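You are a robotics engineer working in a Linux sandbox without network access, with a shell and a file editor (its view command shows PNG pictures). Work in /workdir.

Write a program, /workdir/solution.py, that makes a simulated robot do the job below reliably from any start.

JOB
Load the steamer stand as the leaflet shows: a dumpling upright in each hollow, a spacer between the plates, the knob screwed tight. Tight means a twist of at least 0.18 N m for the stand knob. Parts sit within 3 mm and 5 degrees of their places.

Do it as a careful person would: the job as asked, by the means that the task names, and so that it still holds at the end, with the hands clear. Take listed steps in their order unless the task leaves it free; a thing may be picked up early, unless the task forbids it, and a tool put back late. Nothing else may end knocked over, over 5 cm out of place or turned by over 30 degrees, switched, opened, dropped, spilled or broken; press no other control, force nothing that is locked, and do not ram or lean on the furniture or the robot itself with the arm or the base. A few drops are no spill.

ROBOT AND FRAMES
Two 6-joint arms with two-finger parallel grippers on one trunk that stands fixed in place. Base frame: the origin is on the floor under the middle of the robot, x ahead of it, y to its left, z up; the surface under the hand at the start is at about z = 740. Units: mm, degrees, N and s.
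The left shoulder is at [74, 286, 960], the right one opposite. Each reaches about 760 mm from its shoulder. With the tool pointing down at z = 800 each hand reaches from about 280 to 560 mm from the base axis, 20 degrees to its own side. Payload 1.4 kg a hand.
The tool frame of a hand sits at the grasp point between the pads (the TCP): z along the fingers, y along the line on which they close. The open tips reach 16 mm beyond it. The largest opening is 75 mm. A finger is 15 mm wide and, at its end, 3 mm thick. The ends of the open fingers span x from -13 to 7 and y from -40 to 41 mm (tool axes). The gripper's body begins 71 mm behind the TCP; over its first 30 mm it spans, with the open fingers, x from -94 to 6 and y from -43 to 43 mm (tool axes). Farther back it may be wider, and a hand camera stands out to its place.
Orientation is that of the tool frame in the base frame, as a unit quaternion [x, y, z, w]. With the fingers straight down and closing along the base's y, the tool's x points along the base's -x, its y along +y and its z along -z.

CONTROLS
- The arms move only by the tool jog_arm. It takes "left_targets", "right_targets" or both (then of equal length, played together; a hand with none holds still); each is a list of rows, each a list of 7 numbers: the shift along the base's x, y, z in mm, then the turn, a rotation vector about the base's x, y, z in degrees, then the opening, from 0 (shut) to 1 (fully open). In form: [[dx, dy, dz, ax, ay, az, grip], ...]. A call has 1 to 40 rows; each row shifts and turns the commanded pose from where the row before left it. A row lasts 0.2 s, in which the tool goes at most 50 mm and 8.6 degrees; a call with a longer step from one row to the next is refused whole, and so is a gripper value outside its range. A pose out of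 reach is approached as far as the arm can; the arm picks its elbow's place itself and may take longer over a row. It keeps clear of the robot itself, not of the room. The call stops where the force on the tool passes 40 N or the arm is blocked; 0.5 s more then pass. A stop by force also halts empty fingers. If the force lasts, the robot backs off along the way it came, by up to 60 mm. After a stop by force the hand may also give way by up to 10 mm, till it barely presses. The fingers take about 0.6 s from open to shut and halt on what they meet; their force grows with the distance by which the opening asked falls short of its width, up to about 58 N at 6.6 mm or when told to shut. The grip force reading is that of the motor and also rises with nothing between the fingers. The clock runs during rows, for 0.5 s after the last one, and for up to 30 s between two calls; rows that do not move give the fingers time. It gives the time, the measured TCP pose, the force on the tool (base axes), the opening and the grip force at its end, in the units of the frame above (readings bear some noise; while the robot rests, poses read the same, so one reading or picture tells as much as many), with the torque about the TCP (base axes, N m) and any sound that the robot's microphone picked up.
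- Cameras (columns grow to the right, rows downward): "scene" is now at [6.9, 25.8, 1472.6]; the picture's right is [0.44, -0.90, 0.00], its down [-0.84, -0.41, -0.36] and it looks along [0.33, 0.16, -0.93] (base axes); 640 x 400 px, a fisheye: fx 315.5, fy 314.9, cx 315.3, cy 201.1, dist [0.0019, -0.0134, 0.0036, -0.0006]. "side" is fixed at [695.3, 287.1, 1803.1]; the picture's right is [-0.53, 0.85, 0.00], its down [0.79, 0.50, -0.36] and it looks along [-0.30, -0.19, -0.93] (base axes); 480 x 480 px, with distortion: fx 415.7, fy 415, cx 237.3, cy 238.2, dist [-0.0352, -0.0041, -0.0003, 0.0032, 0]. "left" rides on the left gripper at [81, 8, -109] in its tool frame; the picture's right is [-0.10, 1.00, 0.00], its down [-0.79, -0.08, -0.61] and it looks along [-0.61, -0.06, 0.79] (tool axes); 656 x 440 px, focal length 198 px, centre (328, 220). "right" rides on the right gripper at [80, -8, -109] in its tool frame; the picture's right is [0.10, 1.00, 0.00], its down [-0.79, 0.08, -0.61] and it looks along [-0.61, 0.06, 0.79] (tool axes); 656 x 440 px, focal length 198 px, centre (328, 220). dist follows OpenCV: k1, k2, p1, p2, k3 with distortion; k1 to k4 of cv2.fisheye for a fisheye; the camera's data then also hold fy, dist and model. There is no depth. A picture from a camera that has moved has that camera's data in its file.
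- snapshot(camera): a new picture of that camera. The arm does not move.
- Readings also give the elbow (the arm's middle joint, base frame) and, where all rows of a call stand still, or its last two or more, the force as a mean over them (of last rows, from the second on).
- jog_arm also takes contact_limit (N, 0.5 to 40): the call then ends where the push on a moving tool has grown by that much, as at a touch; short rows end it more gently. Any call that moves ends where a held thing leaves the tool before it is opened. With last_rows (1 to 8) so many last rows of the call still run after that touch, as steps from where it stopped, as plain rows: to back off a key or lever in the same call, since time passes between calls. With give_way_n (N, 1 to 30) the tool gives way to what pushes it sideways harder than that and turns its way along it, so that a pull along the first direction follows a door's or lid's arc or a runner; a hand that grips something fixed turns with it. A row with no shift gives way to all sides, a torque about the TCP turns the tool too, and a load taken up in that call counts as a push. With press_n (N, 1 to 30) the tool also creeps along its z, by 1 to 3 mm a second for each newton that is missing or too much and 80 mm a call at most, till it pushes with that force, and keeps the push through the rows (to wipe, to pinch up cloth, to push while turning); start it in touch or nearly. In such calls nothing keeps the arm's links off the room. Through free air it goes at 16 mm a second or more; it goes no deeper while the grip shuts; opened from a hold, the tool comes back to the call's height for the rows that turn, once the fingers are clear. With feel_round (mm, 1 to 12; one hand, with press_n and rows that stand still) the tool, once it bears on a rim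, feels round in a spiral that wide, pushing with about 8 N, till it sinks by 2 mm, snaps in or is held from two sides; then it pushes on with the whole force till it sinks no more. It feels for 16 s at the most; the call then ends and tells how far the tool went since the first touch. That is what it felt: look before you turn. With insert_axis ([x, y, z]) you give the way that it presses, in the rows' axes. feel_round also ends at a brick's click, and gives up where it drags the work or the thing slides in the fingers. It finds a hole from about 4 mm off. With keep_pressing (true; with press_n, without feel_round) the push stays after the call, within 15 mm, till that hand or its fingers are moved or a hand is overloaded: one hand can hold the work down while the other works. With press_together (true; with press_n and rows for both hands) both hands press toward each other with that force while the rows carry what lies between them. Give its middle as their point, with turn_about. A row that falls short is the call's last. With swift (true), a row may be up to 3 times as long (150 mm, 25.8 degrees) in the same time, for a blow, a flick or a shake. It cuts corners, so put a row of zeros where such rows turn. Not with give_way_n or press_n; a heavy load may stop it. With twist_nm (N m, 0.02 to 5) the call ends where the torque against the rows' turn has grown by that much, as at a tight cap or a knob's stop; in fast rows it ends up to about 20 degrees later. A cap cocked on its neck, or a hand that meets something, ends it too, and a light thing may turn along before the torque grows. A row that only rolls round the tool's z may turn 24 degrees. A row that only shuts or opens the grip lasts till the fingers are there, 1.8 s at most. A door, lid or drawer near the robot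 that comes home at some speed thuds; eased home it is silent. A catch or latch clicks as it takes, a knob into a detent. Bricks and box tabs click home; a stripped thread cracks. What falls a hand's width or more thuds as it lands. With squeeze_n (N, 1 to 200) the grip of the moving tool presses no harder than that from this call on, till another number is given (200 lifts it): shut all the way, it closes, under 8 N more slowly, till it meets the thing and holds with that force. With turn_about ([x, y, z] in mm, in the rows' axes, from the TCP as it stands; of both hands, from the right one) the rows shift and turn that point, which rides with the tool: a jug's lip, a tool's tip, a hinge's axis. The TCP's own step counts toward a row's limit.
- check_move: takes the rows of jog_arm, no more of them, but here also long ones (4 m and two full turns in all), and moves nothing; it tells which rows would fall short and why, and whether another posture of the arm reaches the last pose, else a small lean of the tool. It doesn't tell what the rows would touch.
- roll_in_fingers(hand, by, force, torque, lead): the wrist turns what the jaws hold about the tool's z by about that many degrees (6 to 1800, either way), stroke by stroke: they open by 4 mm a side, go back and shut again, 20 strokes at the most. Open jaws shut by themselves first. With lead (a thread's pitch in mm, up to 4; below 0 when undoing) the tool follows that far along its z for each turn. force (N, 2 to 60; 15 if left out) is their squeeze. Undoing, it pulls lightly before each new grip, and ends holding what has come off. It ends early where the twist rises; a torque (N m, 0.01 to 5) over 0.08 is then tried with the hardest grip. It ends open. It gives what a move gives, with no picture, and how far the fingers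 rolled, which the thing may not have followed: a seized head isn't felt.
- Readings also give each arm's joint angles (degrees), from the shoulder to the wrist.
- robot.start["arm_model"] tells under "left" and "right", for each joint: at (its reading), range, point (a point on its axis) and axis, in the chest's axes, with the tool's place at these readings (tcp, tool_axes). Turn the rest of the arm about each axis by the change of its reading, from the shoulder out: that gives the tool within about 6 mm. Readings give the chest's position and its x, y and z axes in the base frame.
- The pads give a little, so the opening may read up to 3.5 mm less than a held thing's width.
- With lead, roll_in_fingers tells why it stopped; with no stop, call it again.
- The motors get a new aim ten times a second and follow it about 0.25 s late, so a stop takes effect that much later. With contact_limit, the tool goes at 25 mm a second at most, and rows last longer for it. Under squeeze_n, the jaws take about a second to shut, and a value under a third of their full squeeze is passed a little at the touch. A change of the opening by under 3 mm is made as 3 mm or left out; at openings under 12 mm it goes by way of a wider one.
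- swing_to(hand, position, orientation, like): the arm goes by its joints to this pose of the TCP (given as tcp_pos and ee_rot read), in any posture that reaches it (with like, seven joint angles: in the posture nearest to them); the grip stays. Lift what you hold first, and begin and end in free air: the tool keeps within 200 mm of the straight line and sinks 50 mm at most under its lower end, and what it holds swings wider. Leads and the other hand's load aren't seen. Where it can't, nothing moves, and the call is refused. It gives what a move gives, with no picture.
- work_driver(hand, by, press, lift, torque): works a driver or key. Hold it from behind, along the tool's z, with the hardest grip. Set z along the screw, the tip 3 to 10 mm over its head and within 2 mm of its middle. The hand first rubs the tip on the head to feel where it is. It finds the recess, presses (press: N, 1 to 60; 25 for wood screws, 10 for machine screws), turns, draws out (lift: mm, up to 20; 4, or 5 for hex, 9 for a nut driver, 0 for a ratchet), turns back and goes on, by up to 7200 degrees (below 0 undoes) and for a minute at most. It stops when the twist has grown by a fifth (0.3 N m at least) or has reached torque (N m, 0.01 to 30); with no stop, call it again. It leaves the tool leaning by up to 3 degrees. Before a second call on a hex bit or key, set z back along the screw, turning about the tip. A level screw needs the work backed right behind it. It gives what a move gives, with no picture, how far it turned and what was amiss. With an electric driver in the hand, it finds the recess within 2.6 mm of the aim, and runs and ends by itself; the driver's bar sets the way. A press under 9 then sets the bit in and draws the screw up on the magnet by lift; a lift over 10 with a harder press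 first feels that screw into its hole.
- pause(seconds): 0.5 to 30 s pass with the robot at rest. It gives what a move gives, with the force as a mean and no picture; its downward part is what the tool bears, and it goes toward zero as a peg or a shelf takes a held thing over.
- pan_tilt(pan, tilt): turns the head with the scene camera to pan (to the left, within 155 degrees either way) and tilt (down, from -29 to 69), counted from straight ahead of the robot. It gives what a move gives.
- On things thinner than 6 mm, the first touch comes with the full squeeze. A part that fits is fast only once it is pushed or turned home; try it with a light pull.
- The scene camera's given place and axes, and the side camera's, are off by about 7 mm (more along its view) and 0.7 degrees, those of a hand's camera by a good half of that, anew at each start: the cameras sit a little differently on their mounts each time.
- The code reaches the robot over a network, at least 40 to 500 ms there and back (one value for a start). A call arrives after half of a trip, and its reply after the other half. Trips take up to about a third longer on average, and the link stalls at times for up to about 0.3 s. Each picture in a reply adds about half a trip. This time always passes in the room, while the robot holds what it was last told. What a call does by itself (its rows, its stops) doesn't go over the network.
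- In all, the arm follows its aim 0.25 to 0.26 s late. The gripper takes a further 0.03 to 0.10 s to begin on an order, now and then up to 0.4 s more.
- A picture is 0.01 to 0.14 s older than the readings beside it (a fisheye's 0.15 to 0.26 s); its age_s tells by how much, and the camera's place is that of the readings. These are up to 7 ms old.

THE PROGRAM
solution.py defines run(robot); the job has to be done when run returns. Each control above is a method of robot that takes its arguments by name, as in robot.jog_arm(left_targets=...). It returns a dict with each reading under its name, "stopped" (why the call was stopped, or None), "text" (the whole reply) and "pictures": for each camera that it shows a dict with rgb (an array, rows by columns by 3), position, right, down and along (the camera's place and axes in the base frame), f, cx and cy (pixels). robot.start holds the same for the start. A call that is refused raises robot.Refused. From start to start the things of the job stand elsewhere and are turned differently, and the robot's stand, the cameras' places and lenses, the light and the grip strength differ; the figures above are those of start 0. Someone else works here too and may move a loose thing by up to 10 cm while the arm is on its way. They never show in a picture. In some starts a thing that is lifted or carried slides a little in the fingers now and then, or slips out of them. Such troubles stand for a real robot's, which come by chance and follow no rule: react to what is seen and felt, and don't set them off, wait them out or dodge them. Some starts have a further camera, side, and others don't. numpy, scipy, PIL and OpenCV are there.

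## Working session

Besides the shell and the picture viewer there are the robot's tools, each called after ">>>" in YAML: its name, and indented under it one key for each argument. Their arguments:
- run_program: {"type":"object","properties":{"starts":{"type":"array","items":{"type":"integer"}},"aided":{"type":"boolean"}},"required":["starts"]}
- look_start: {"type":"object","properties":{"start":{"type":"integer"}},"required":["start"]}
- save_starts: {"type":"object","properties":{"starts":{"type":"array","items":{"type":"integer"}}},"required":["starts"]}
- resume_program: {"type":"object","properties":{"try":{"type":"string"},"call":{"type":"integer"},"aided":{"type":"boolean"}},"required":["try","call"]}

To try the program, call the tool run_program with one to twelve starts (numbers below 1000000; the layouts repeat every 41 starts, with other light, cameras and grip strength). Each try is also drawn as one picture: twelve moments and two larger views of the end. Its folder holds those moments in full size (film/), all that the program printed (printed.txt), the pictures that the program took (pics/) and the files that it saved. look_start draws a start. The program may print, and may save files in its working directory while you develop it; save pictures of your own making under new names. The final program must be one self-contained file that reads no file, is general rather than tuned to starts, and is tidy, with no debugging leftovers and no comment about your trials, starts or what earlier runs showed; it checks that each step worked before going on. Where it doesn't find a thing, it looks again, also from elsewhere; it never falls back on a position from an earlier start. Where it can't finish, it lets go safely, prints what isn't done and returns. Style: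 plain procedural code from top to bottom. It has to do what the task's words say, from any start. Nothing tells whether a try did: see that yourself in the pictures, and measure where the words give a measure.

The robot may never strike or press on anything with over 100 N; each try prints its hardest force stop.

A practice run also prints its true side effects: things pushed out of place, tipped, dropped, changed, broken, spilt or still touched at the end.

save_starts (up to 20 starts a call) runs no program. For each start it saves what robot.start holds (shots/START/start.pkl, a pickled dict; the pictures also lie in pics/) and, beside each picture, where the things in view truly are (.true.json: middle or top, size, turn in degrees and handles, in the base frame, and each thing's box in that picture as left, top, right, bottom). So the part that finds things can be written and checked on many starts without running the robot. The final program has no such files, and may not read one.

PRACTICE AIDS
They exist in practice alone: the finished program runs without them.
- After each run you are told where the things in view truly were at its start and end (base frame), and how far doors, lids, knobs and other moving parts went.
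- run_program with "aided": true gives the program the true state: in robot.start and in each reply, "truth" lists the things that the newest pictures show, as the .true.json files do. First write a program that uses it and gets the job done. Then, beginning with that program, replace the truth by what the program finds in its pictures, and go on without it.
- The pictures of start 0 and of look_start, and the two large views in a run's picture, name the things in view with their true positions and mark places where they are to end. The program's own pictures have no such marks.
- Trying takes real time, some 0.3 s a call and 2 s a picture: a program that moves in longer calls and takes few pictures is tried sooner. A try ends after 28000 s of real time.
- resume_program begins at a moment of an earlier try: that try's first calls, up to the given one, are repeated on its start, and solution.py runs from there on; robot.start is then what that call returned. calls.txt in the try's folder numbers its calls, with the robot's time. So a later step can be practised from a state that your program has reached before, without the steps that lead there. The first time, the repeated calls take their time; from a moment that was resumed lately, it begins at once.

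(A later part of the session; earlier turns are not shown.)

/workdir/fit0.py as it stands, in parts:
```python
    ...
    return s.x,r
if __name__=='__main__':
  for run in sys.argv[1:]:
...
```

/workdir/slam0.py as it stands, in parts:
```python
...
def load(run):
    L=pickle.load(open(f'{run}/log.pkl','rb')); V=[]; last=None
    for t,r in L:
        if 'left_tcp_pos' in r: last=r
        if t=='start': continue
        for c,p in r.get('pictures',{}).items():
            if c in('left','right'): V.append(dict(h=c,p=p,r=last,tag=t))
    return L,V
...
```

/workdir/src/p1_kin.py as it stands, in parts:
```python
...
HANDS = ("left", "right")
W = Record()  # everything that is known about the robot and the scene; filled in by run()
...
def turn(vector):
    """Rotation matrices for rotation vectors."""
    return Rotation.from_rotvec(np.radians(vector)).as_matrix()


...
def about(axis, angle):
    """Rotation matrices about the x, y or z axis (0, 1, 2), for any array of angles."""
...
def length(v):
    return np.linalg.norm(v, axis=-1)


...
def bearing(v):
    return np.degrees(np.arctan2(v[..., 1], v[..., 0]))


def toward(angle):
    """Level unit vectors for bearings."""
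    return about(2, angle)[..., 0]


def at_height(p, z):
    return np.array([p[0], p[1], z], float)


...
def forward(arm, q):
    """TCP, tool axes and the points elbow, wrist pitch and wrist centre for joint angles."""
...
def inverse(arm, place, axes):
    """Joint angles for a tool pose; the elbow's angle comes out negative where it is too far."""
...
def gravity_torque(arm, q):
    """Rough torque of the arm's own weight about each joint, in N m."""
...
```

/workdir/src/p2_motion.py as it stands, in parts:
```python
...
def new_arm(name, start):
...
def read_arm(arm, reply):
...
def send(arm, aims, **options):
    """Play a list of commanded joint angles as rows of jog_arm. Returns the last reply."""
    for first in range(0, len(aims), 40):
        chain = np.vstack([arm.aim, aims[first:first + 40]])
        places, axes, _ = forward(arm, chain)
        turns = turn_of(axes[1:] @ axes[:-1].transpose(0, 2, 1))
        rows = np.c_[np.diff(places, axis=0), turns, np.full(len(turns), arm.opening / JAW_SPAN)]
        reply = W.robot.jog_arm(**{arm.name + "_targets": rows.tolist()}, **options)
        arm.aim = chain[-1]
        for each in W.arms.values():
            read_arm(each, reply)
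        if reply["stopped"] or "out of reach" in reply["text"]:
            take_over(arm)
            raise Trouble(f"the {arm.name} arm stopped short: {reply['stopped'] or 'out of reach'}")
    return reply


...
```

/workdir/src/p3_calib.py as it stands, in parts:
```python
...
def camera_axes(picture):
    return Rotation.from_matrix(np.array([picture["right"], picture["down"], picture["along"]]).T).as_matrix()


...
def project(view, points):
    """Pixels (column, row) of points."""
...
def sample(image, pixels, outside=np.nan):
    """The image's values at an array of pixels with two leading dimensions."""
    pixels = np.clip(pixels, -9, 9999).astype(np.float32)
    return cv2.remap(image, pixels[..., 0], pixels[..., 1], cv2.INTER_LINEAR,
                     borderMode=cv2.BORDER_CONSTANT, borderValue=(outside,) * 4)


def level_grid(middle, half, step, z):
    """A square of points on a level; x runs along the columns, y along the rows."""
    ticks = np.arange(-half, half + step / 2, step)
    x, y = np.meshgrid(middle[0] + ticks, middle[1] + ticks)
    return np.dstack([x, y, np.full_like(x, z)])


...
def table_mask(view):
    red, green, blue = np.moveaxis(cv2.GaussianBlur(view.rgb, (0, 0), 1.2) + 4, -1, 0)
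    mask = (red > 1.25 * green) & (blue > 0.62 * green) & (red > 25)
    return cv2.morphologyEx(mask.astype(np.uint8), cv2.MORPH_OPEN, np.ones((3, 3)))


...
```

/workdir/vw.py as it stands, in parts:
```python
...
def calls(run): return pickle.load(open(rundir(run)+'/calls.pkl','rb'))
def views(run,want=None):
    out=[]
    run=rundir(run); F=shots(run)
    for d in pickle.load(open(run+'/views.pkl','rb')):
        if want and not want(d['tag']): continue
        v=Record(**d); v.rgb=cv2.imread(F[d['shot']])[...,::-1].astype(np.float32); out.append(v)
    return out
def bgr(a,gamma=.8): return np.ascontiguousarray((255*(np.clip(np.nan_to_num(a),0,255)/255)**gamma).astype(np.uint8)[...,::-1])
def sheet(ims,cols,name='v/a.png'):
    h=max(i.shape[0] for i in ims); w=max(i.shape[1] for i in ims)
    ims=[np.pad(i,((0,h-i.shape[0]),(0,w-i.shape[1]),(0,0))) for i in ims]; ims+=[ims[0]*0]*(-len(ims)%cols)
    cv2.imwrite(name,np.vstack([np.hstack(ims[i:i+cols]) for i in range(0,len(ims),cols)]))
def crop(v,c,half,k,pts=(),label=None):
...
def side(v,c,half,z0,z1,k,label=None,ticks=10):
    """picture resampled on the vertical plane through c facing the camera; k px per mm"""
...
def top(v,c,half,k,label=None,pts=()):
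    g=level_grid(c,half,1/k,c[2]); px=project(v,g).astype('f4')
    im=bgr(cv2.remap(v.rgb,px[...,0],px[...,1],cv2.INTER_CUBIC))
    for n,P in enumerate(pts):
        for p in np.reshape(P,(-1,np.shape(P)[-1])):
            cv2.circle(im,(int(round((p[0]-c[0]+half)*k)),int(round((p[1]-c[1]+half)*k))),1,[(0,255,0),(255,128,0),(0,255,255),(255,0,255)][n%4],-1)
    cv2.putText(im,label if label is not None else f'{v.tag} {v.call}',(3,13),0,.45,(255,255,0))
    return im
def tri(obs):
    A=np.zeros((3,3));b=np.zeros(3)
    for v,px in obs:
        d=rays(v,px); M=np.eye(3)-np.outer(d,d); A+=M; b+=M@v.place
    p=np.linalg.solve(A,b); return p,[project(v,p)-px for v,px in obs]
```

View /workdir/v/a.png

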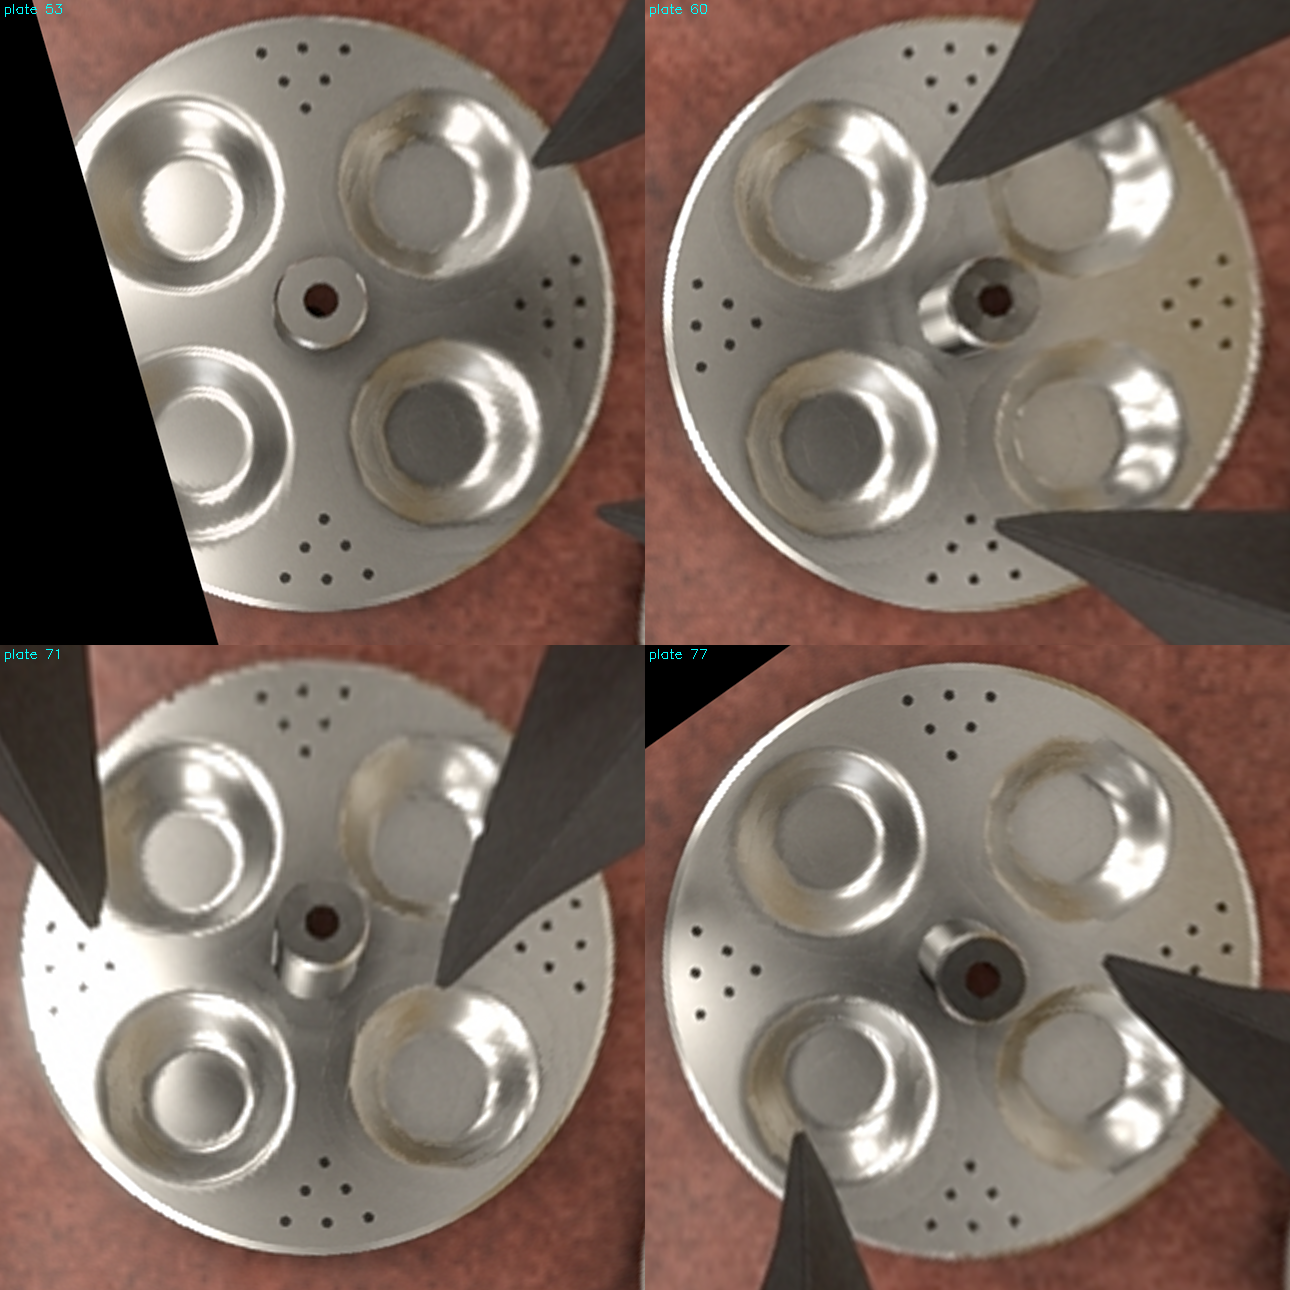

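```bash
cd /workdir && cat > g2.py <<'E'
from vw import *
V=views('009')
c=np.array([358.6,201.6,751.])
pat=np.array([[59,0],[67,5.8],[67,-5.8],[75.5,0],[75,11.8],[75,-11.8]])
D=np.concatenate([np.c_[pat,0*pat[:,0]]@about(2,-2.6+90*k).T for k in range(4)])+c
obs=[[] for _ in D]
for i in (1,2,3,4,5,6,7,8):
    v=V[i]; g=v.rgb.mean(2)
    for n,d in enumerate(D):
        G=level_grid(d,4.5,.25,751); im=sample(g,project(v,G))
        if np.isnan(im).any(): continue
        r=length(G-d); bg=np.median(im[r>3]); w=np.clip(bg-im-.15*bg,0,None)*(r<3.5)
        if w.max()<.25*bg or bg<80 or im[r>3.3].std()>.12*bg: continue
        p=(G*w[...,None]).sum((0,1))/w.sum(); obs[n].append((v,project(v,p)))
P=[]
for o in obs:
    p,e=tri(o); P.append(p)
P=np.array(P); m=P.mean(0); print(m)
for p,o in zip(P,obs): print(len(o),'%.2f %.2f z %.2f'%(length((p-m)[:2]),bearing(p-m),p[2]), np.abs(tri(o)[1]).max().round(2))
sheet([side(V[i],m,20,735,775,8) for i in (3,7,8)]+[top(V[i],at_height(m,768),20,8) for i in (2,3,5)]+[top(V[i],at_height(m+49*toward(45-2.6),741),32,5) for i in (2,3,6)],3)
E
python3 g2.py
```

```text
[357.72 201.78 752.29]
7 58.35 -2.63 z 752.20 0.16
6 66.23 2.47 z 752.42 0.12
6 66.30 -7.58 z 752.36 0.13
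6 75.42 -2.58 z 752.29 0.11
5 75.31 6.49 z 752.36 0.1
8 75.31 -11.60 z 752.34 0.13
7 58.30 87.40 z 752.26 0.16
7 66.35 92.41 z 752.26 0.17
6 66.33 82.41 z 752.33 0.13
8 75.40 87.42 z 752.28 0.12
7 75.40 96.41 z 752.27 0.12
7 75.37 78.43 z 752.28 0.13
6 58.24 177.43 z 752.24 0.1
6 66.33 -177.56 z 752.33 0.21
6 66.31 172.43 z 752.28 0.1
5 75.34 177.44 z 752.36 0.08
4 75.35 -173.60 z 752.38 0.11
6 75.42 168.40 z 752.33 0.17
7 58.24 -92.60 z 752.31 0.12
7 66.37 -87.55 z 752.19 0.12
7 66.38 -97.57 z 752.27 0.15
7 75.42 -92.58 z 752.21 0.12
7 75.37 -83.57 z 752.29 0.12
8 75.42 -101.57 z 752.22 0.1
```

View /workdir/v/a.png

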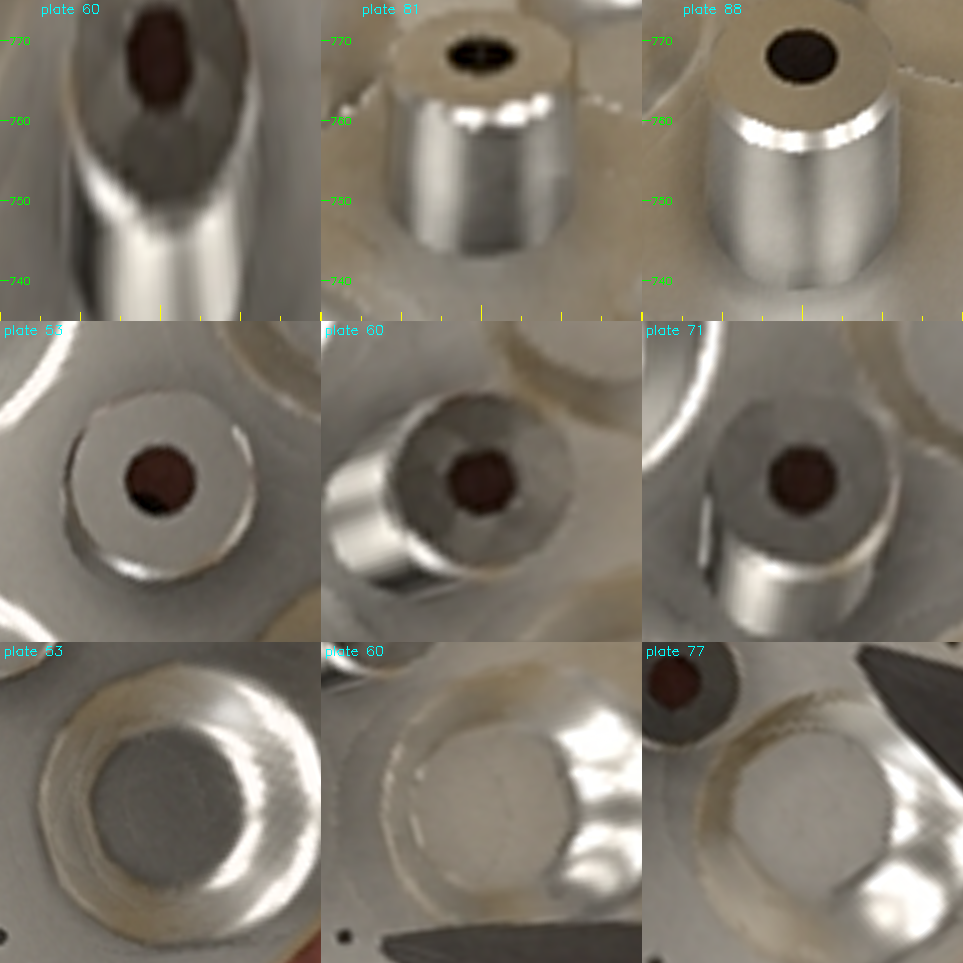

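```bash
cd /workdir && cat > g2.py <<'E'
from vw import *
V=views('009')
ims=[cv2.rotate(bgr(V[i].rgb),cv2.ROTATE_180) for i in (17,19,22,23,24,25)]
sheet(ims,2)
E
python3 g2.py
```

```text
(no output)
```

View /workdir/v/a.png

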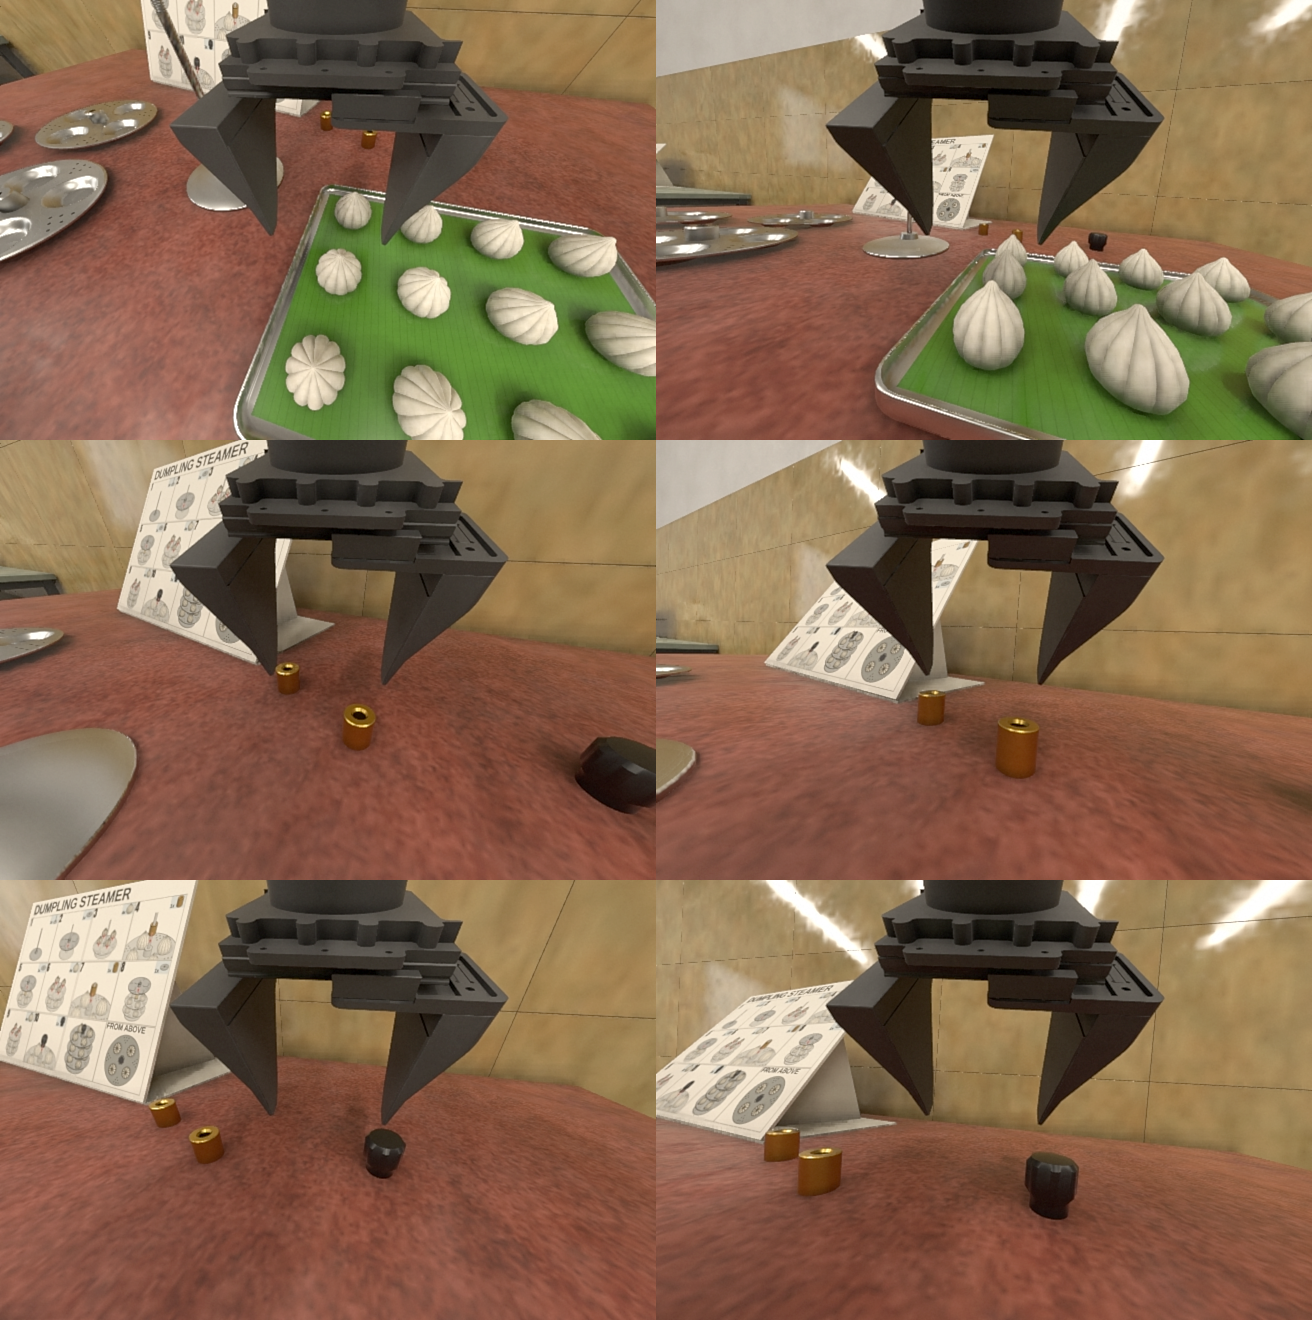

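```bash
cd /workdir && cat > g2.py <<'E'
from vw import *
V=views('009')
un=lambda x,y:np.array([655-x%656,439-y%440],float)
d,e=tri([(V[17],un(316,365)),(V[19],un(993,282))]); print(d,e)
s,e=tri([(V[22],un(360,713)),(V[23],un(1018,722)),(V[24],un(205,1133))]); print(s,e)
k,e=tri([(V[24],un(385,1139)),(V[25],un(1052,1156))]); print(k,e)
sheet([side(V[19],d,24,738,788,8),side(V[20],d,24,738,788,8),top(V[17],at_height(d,755),25,8),side(V[23],s,24,730,780,8),side(V[22],s,24,730,780,8),top(V[22],at_height(s,764),25,8),side(V[25],k,24,730,780,8),side(V[8],k,24,730,780,8),top(V[24],k,25,8)],3)
E
python3 g2.py
```

```text
[ 310.89 -166.98  782.67] [array([0.68, 0.11]), array([-0.69, -0.11])]
[ 602.44 -157.86  764.01] [array([ 0.29, -0.  ]), array([-0.65, -0.74]), array([0.23, 0.45])]
[ 613.54 -304.82  774.9 ] [array([-0., -0.]), array([0., 0.])]
```

View /workdir/v/a.png

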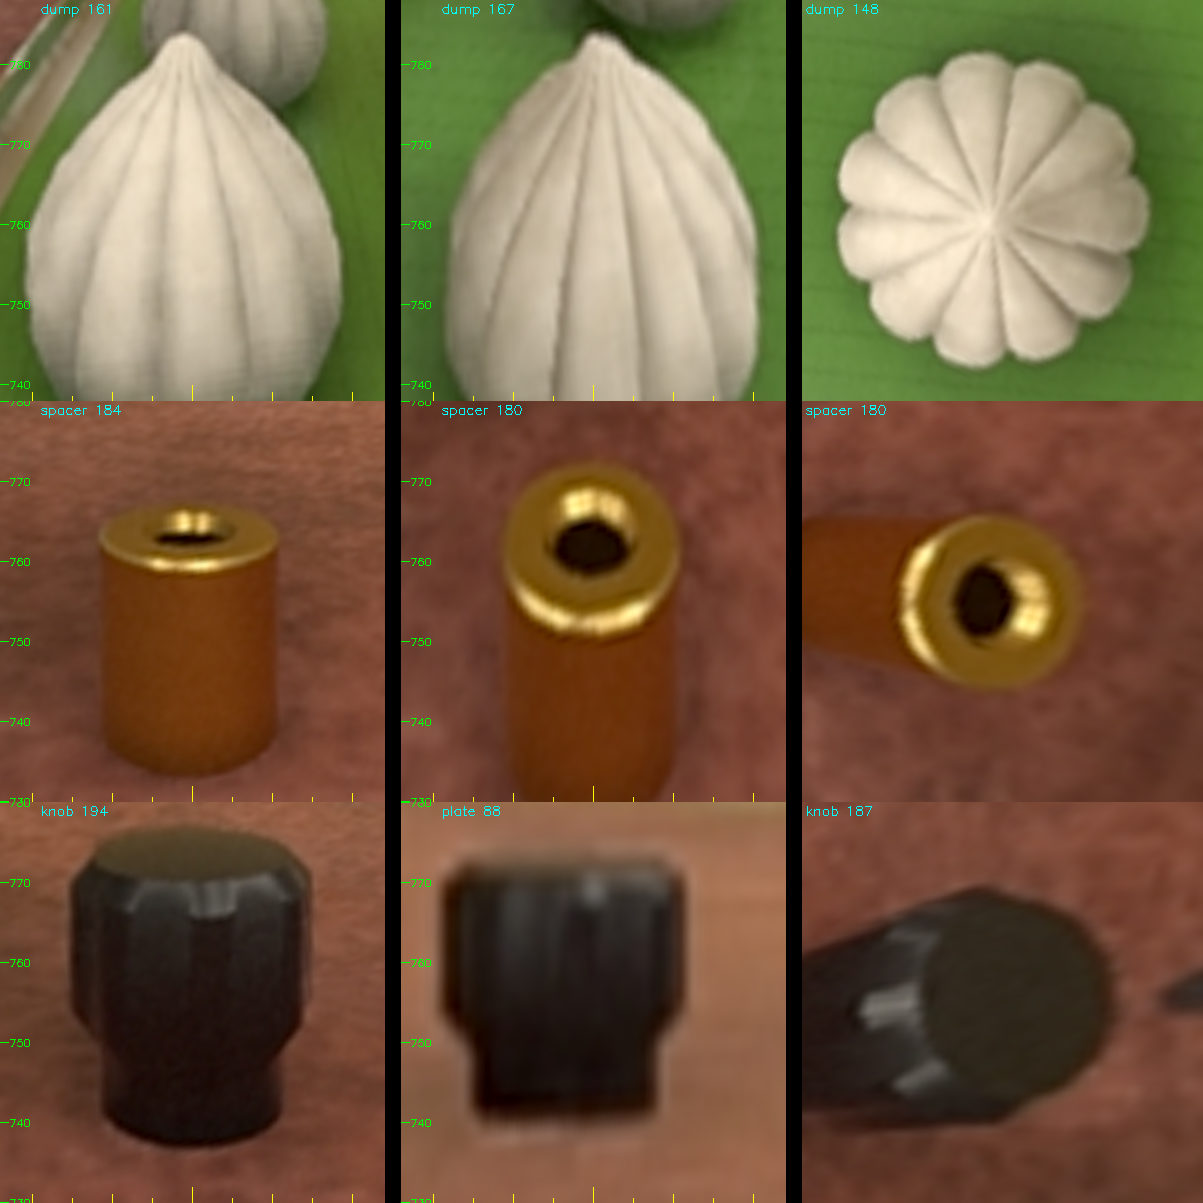

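```bash
cd /workdir
cat > g3.py <<'E'
from vw import *
import json
def mk(p):
    return Record(camera='scene',rgb=p['rgb'].astype('f4'),lens=p,focal=np.array([p['f'],p.get('fy',p['f'])]),centre=np.array([p['cx'],p['cy']])-.5,place=np.array(p['position'],float),axes=camera_axes(p))
ims=[]
for s in range(25):
    S=pickle.load(open(f'shots/{s}/start.pkl','rb')); out=[]
    for cam in ('scene','left','right'):
        v=mk(S['pictures'][cam]); m=table_mask(v)>0; t=np.median(v.rgb[m],0)
        r,g,b=np.moveaxis(v.rgb,-1,0); lm=(g>1.15*r)&(g>1.5*b)&(g>40); leaf=np.median(v.rgb[lm],0) if lm.sum()>100 else np.zeros(3)
        out.append('%3d %3d %3d (%.2f %.2f) leaf %3d %3d %3d'%(*t,t[1]/t[0],t[2]/t[0],*leaf))
    print(s,' | '.join(out))
E
python3 g3.py; cat > g2.py <<'E'
from vw import *
V=views('009')
cv2.imwrite('v/a.png',cv2.resize(bgr(V[0].rgb),None,fx=2,fy=2,interpolation=cv2.INTER_CUBIC))
E
python3 g2.py
```

```text
0  99  53  42 (0.54 0.42) leaf  61  94  35 | 104  56  44 (0.54 0.42) leaf  62  94  33 | 121  65  51 (0.54 0.42) leaf  71 109  36
1  95  55  48 (0.58 0.51) leaf  54  89  40 |  99  57  49 (0.58 0.49) leaf  56  91  39 | 110  64  56 (0.58 0.51) leaf  61 102  42
2 105  59  48 (0.56 0.46) leaf  63 102  40 | 107  63  54 (0.59 0.50) leaf  59  99  40 | 114  66  57 (0.58 0.50) leaf  65 108  40
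3 118  72  64 (0.61 0.54) leaf  67 115  53 | 129  76  66 (0.59 0.51) leaf  71 117  50 | 125  74  65 (0.59 0.52) leaf  67 114  48
4 101  55  45 (0.54 0.45) leaf  61  97  38 |  85  45  35 (0.53 0.41) leaf  47  75  24 |  94  53  44 (0.56 0.47) leaf  56  93  32
5 112  65  55 (0.58 0.49) leaf  67 111  46 | 116  66  55 (0.57 0.47) leaf  67 109  39 | 123  69  58 (0.56 0.47) leaf  70 112  40
6  92  51  45 (0.55 0.49) leaf  54  87  37 | 100  57  50 (0.57 0.50) leaf  58  95  40 | 113  70  65 (0.62 0.58) leaf  63 112  44
7  85  47  42 (0.55 0.49) leaf  52  87  35 | 107  63  56 (0.59 0.52) leaf  60 103  38 | 103  62  57 (0.60 0.55) leaf  60 102  39
8 127  69  57 (0.54 0.45) leaf  79 122  48 |  92  49  40 (0.53 0.43) leaf  56  89  32 | 127  72  62 (0.57 0.49) leaf  76 123  46
9 115  65  54 (0.57 0.47) leaf  73 118  48 | 127  71  61 (0.56 0.48) leaf  76 120  47 | 117  69  61 (0.59 0.52) leaf  75 122  53
10  85  51  47 (0.60 0.55) leaf  51  93  39 | 106  66  63 (0.62 0.59) leaf  61 108  49 | 104  62  56 (0.60 0.54) leaf  58 100  41
11 102  59  51 (0.58 0.50) leaf  62 102  43 | 107  62  52 (0.58 0.49) leaf  60  98  39 | 109  65  57 (0.60 0.52) leaf  61 104  39
12 108  62  53 (0.57 0.49) leaf  66 107  46 | 119  68  57 (0.57 0.48) leaf  68 109  42 | 115  66  56 (0.57 0.49) leaf  66 109  41
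13  81  46  38 (0.57 0.47) leaf  48  80  32 |  91  54  47 (0.59 0.52) leaf  50  86  35 |  85  48  41 (0.56 0.48) leaf  47  79  30
14 115  61  51 (0.53 0.44) leaf  68 104  43 | 101  56  50 (0.55 0.50) leaf  57  93  40 | 128  72  61 (0.56 0.48) leaf  77 119  51
15 100  57  48 (0.57 0.48) leaf  59  98  41 |  94  60  55 (0.64 0.59) leaf  55 101  45 |  86  49  42 (0.57 0.49) leaf  52  84  35
16  78  40  33 (0.51 0.42) leaf  44  69  26 | 116  63  52 (0.54 0.45) leaf  66 101  40 | 107  58  49 (0.54 0.46) leaf  60  95  35
17 100  55  46 (0.55 0.46) leaf  59  95  38 | 114  64  52 (0.56 0.46) leaf  65 105  38 | 106  60  49 (0.57 0.46) leaf  63 103  36
18  63  34  27 (0.54 0.43) leaf  36  62  22 | 108  62  51 (0.57 0.47) leaf  61  99  37 |  85  52  45 (0.61 0.53) leaf  48  87  33
19 125  70  58 (0.56 0.46) leaf  74 119  49 | 127  74  63 (0.58 0.50) leaf  70 118  44 | 131  75  63 (0.57 0.48) leaf  76 123  47
20 100  54  42 (0.54 0.42) leaf  61  96  35 | 106  60  49 (0.57 0.46) leaf  64  99  40 | 101  57  46 (0.56 0.46) leaf  60  96  32
21 123  66  58 (0.54 0.47) leaf  74 114  48 | 130  75  68 (0.58 0.52) leaf  73 122  49 | 113  64  57 (0.57 0.50) leaf  66 110  42
22 101  57  50 (0.56 0.50) leaf  61 101  43 |  90  53  47 (0.59 0.52) leaf  49  84  30 | 102  60  53 (0.59 0.52) leaf  57  96  35
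23  92  54  47 (0.59 0.51) leaf  54  93  39 | 118  65  56 (0.55 0.47) leaf  70 109  44 | 100  58  50 (0.58 0.50) leaf  55  93  35
24  99  57  52 (0.58 0.53) leaf  56  92  41 | 130  77  69 (0.59 0.53) leaf  70 117  50 | 135  78  70 (0.58 0.52) leaf  77 125  53
```

View /workdir/v/a.png

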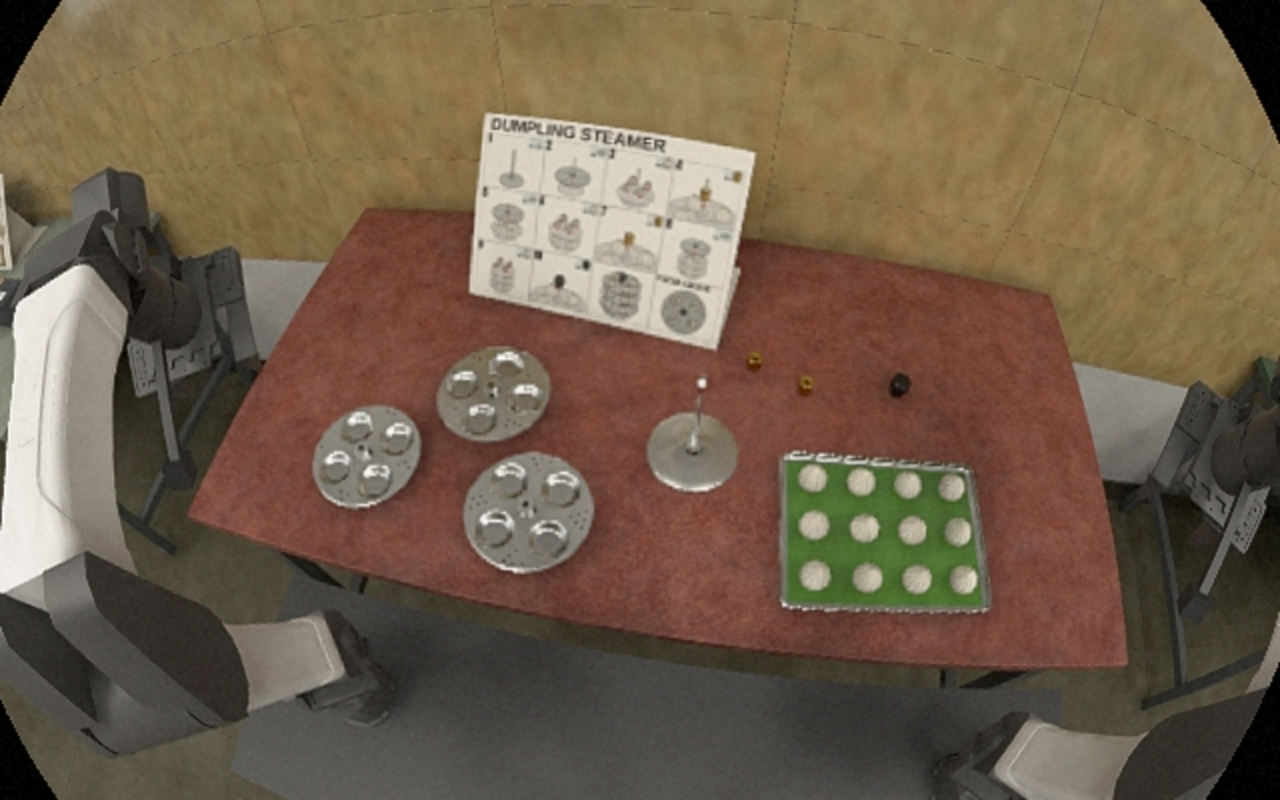

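```bash
cd /workdir && cat > g2.py <<'E'
from vw import *
V=views('009')
def tv(v):
    w=Record(**vars(v)); p,R=v.tool; w.place=R.T@(v.place-p); w.axes=R.T@v.axes; return w
ims=[]
for i in (27,29,31,13):
    v=tv(V[i]); w=v.width/2; print(v.place)
    P=[]
    for s in (1,-1):
        P.append([[7,s*w,z] for z in range(16,-72,-8)]); 
    P=[project(v,np.array(P).reshape(-1,3)), project(v,np.array([[x,s*w,z] for s in (1,-1) for x,z in [(-3,16),(-13,0),(-30,-20),(-55,-50),(-94,-65)]])),project(v,np.array([[6,y,z] for y in (-43,0,43) for z in (-71,-101)]))]
    im=crop(v,np.array([328,290]),180,2,P)[60:560]
    ims.append(im)
sheet(ims,2)
E
python3 g2.py
```

```text
[  78.44   -8.26 -101.18]
[  78.43   -8.27 -101.22]
[  78.44   -8.27 -101.22]
[  75.39    8.23 -110.26]
```

View /workdir/v/a.png

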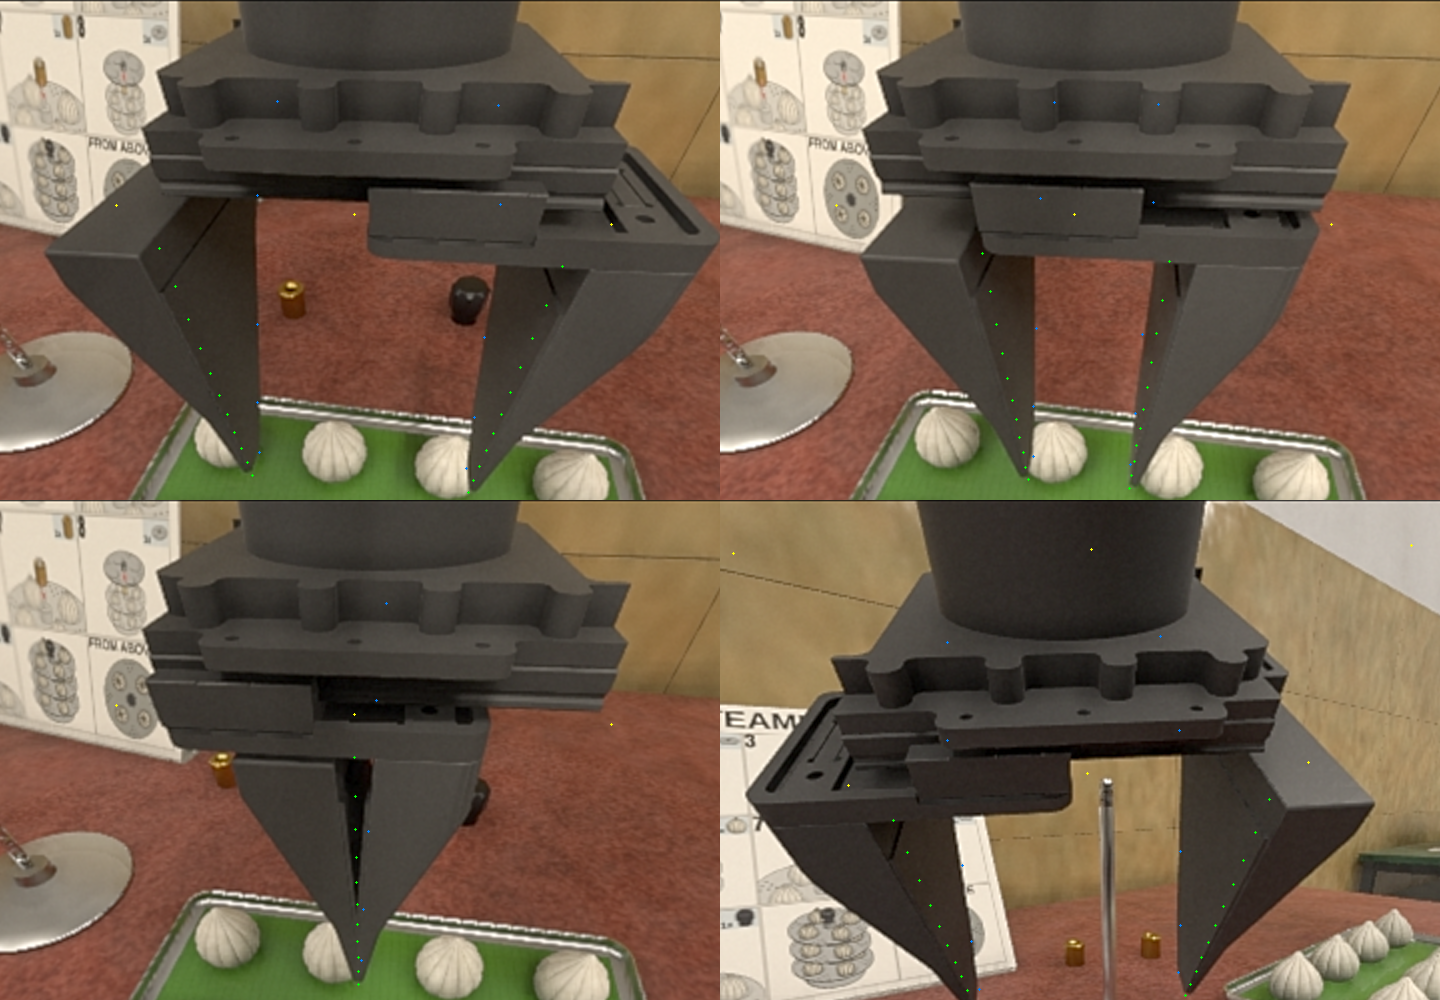

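```bash
cd /workdir && cat > g2.py <<'E'
from vw import *
V=views('009')
def tv(v,dy=0):
    w=Record(**vars(v)); p,R=v.tool; w.place=R.T@(v.place-p)-[0,dy,0]; w.axes=R.T@v.axes; return w
px=lambda X,Y:np.array([328,290.])-(np.array([X+.5,Y+60.5])/2-180)
for name,s,o in [('tipA',1,[(248,471),(305,474),(359,480)]),('tipB',-1,[(474,490),(413,486),(359,480)]),('outer',1,[(47,254),(142,258),(236,262)]),('inner',1,[(140,258),(238,260),(334,263)]),
   ('brk',-1,[(718,237),(598,230),(489,224)]),('brk low',-1,[(703,273),(588,268),(482,262)]),('slider',-1,[(370,188),(252,183),(148,178)]),('slider low',-1,[(372,250),(264,248),(170,238)]),('padend',1,[(163,292),(252,295),(341,300)])]:
    p,e=tri([(tv(V[i],s*V[i].width/2),px(*q)) for i,q in zip((27,29,31),o)]); print(name,p,np.abs(e).max())
ims=[]
for i in (27,31):
    v=V[i]; ims.append(crop(v,np.array([328,290]),180,2)[60:560])
# other hand seen from the side
for i in (12,): pass
E
python3 g2.py; ls runs; ls v
```

```text
tipA [ 9.03 -0.37 10.04] 0.5996002597242409
tipB [ 9.25 -0.68 10.58] 0.44947262372880914
outer [  9.34  22.22 -63.13] 1.4594278642800873
inner [  8.7    3.79 -63.18] 1.2795171750555596
brk [  6.07 -23.4  -69.96] 1.36377375974007
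brk low [  8.62 -23.3  -64.77] 1.6077204073302482
slider [  6.37  34.7  -75.45] 0.7691997885333421
slider low [  7.86  34.13 -65.86] 1.5936929816437555
padend [  7.59   3.05 -55.16] 1.5545211766520879
002_start1
004_start0
005_start0
006_start0
006_start1
006_start8
007_start0
008_start0
009_start0
a.png
b.png
dump_right.png
knob_right.png
leaf1_left.png
leaf2_left.png
plate1_left.png
plate2_left.png
plate3_left.png
scene_scene.png
spacer_right.png
stand1_left.png
stand2_left.png
start_left.png
start_right.png
start_scene.png
start_side.png
```

```bash
cd /workdir && cat > fr1.py <<'E'
from vw import *
import matplotlib; matplotlib.use('Agg'); import matplotlib.pyplot as plt
def lags(run):
    C=calls(run); S=C[0][2]; W.lean=np.zeros(3)
    out={h:[] for h in HANDS}
    for h in HANDS:
        arm=new_arm(h,S); P,R,_=forward(arm,arm.q); aim=arm.q.copy()
        for n,(name,kw,r) in enumerate(C[1:]):
            if name!='jog_arm' or h+'_targets' not in kw: continue
            A=[aim]
            for row in kw[h+'_targets']:
                P=P+row[:3]; R=turn(row[3:6])@R; A.append(inverse(arm,P,R))
            q0=arm.q.copy(); read_arm(arm,r); aim=A[-1]
            out[h].append(Record(n=n+1,A=np.array(A),q0=q0,q=arm.q.copy(),tau=gravity_torque(arm,arm.q),F=arm.force,T=arm.torque))
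    return out
if __name__=='__main__':
  D=lags(sys.argv[1])
  fig,ax=plt.subplots(2,6,figsize=(19,8))
  for i,h in enumerate(HANDS):
    for j in range(6):
        for d in D[h]:
            mv=d.q[j]-d.q0[j]; lag=d.A[-1,j]-d.q[j]
            st=np.diff(d.A[:,j]); last=st[np.abs(st)>1e-3]
            if abs(mv)<.05 or not len(last): continue
            big=len(d.A)>3
            ax[i,j].plot(d.tau[j] if j in (1,2,3) else d.q[j],lag,'o' if big else 'x',color='r' if last[-1]>0 else 'b',ms=5)
        ax[i,j].grid(); ax[i,j].set_title(f'{h} J{j+1}')
  plt.tight_layout(); plt.savefig('v/a.png',dpi=75)
E
python3 fr1.py 009
```

```text
Traceback (most recent call last):
  File "/workdir/fr1.py", line 2, in <module>
    import matplotlib; matplotlib.use('Agg'); import matplotlib.pyplot as plt
    ^^^^^^^^^^^^^^^^^
ModuleNotFoundError: No module named 'matplotlib'
```

View /workdir/v/a.png

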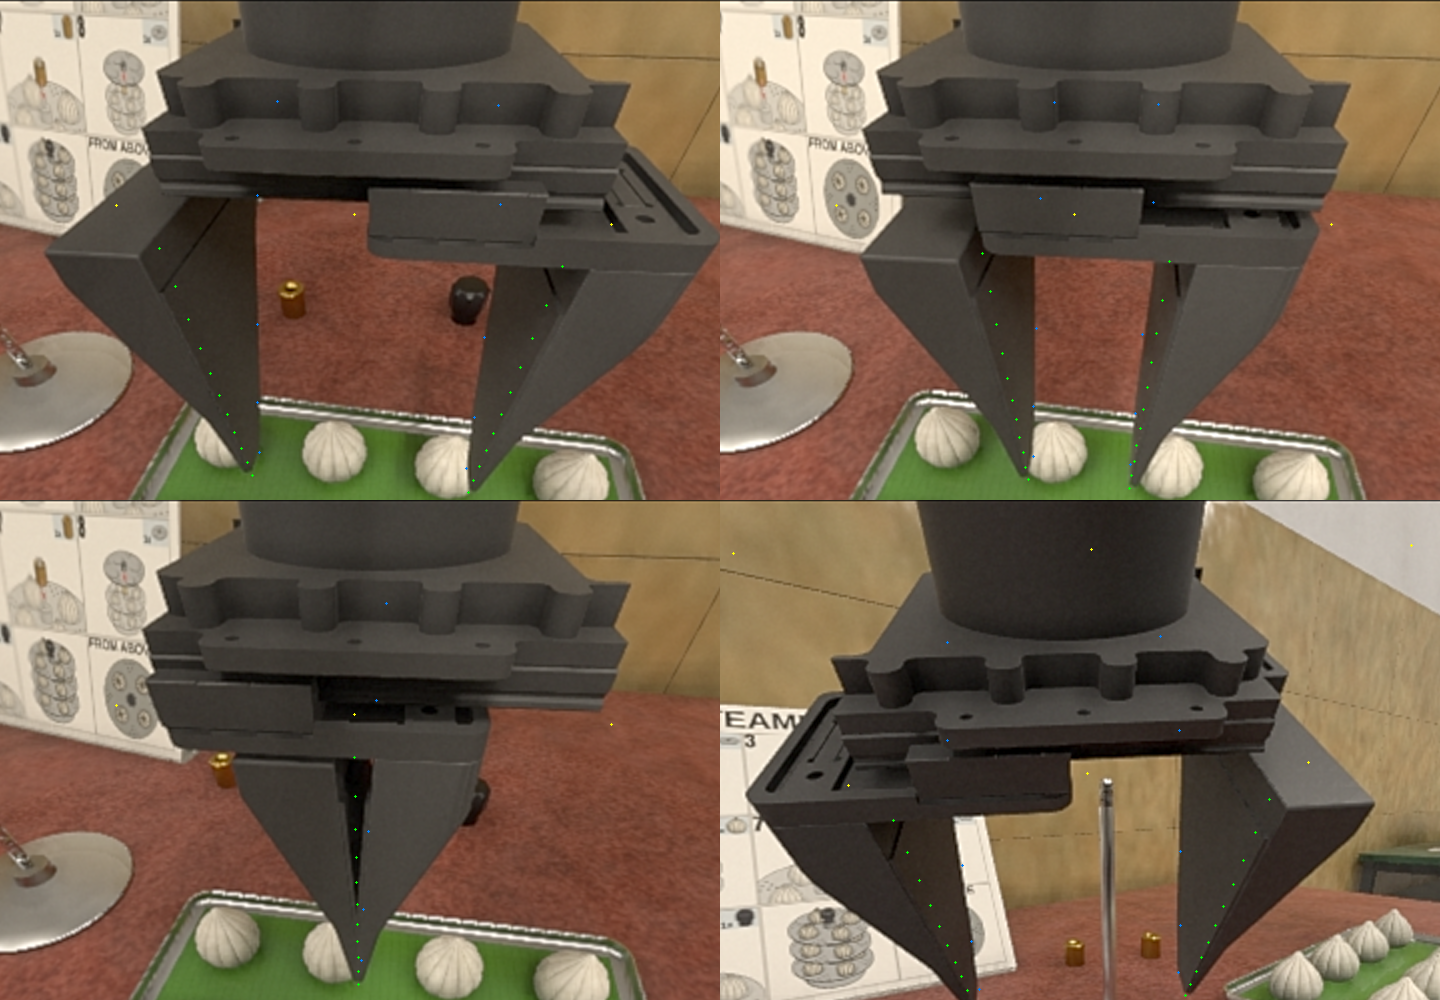

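```bash
cd /workdir && cat >> vw.py <<'E'
def plot(pts,title='',w=260,h=300):
    """pts: (x,y,colour index,filled)"""
    im=np.full((h,w,3),255,np.uint8)
    if not len(pts): return im
    P=np.array(pts,float); lo,hi=P[:,:2].min(0),P[:,:2].max(0); pad=(hi-lo)*.06+1e-3; lo-=pad; hi+=pad
    f=lambda x,y:(int(34+(x-lo[0])/(hi[0]-lo[0])*(w-38)),int(h-16-(y-lo[1])/(hi[1]-lo[1])*(h-32)))
    for k in (0,1):
        st=min(s for s in (.01,.02,.05,.1,.2,.5,1,2,5,10,20,50,100,200,500) if (hi[k]-lo[k])/s<(5.5,9)[k])
        for t in np.arange(np.ceil(lo[k]/st)*st,hi[k],st):
            a,b=(f(t,lo[1]),f(t,hi[1])) if k==0 else (f(lo[0],t),f(hi[0],t)); cv2.line(im,a,b,(215,)*3)
            cv2.putText(im,'%g'%round(t,3),(a[0]-10,h-3) if k==0 else (0,a[1]+4),0,.35,(0,0,0))
    for x,y,c,fill in P: cv2.circle(im,f(x,y),3 if fill else 2,[(0,0,255),(255,0,0),(0,150,0),(0,0,0),(200,0,200),(0,160,220)][int(c)%6],-1 if fill else 1)
    cv2.putText(im,title,(40,12),0,.45,(0,0,0)); return im
E
python3 - <<'E'
s=open('/workdir/fr1.py').read()
s=s.replace("import matplotlib; matplotlib.use('Agg'); import matplotlib.pyplot as plt\n","")
s=s[:s.index("if __name__")]+'''if __name__=='__main__':
  D=lags(sys.argv[1]); ims=[]
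  for i,h in enumerate(HANDS):
    for j in range(6):
        pts=[]
        for d in D[h]:
            mv=d.q[j]-d.q0[j]; lag=d.A[-1,j]-d.q[j]
            st=np.diff(d.A[:,j]); last=st[np.abs(st)>1e-3]
            if abs(mv)<.05 or not len(last): continue
            pts.append((d.tau[j] if j in (1,2,3) else d.q[j],lag,last[-1]<0,len(d.A)>3))
        ims.append(plot(pts,f'{h} J{j+1}',240,330))
  sheet(ims,6)
'''
open('/workdir/fr1.py','w').write(s)
E
python3 fr1.py 009
```

```text
(no output)
```

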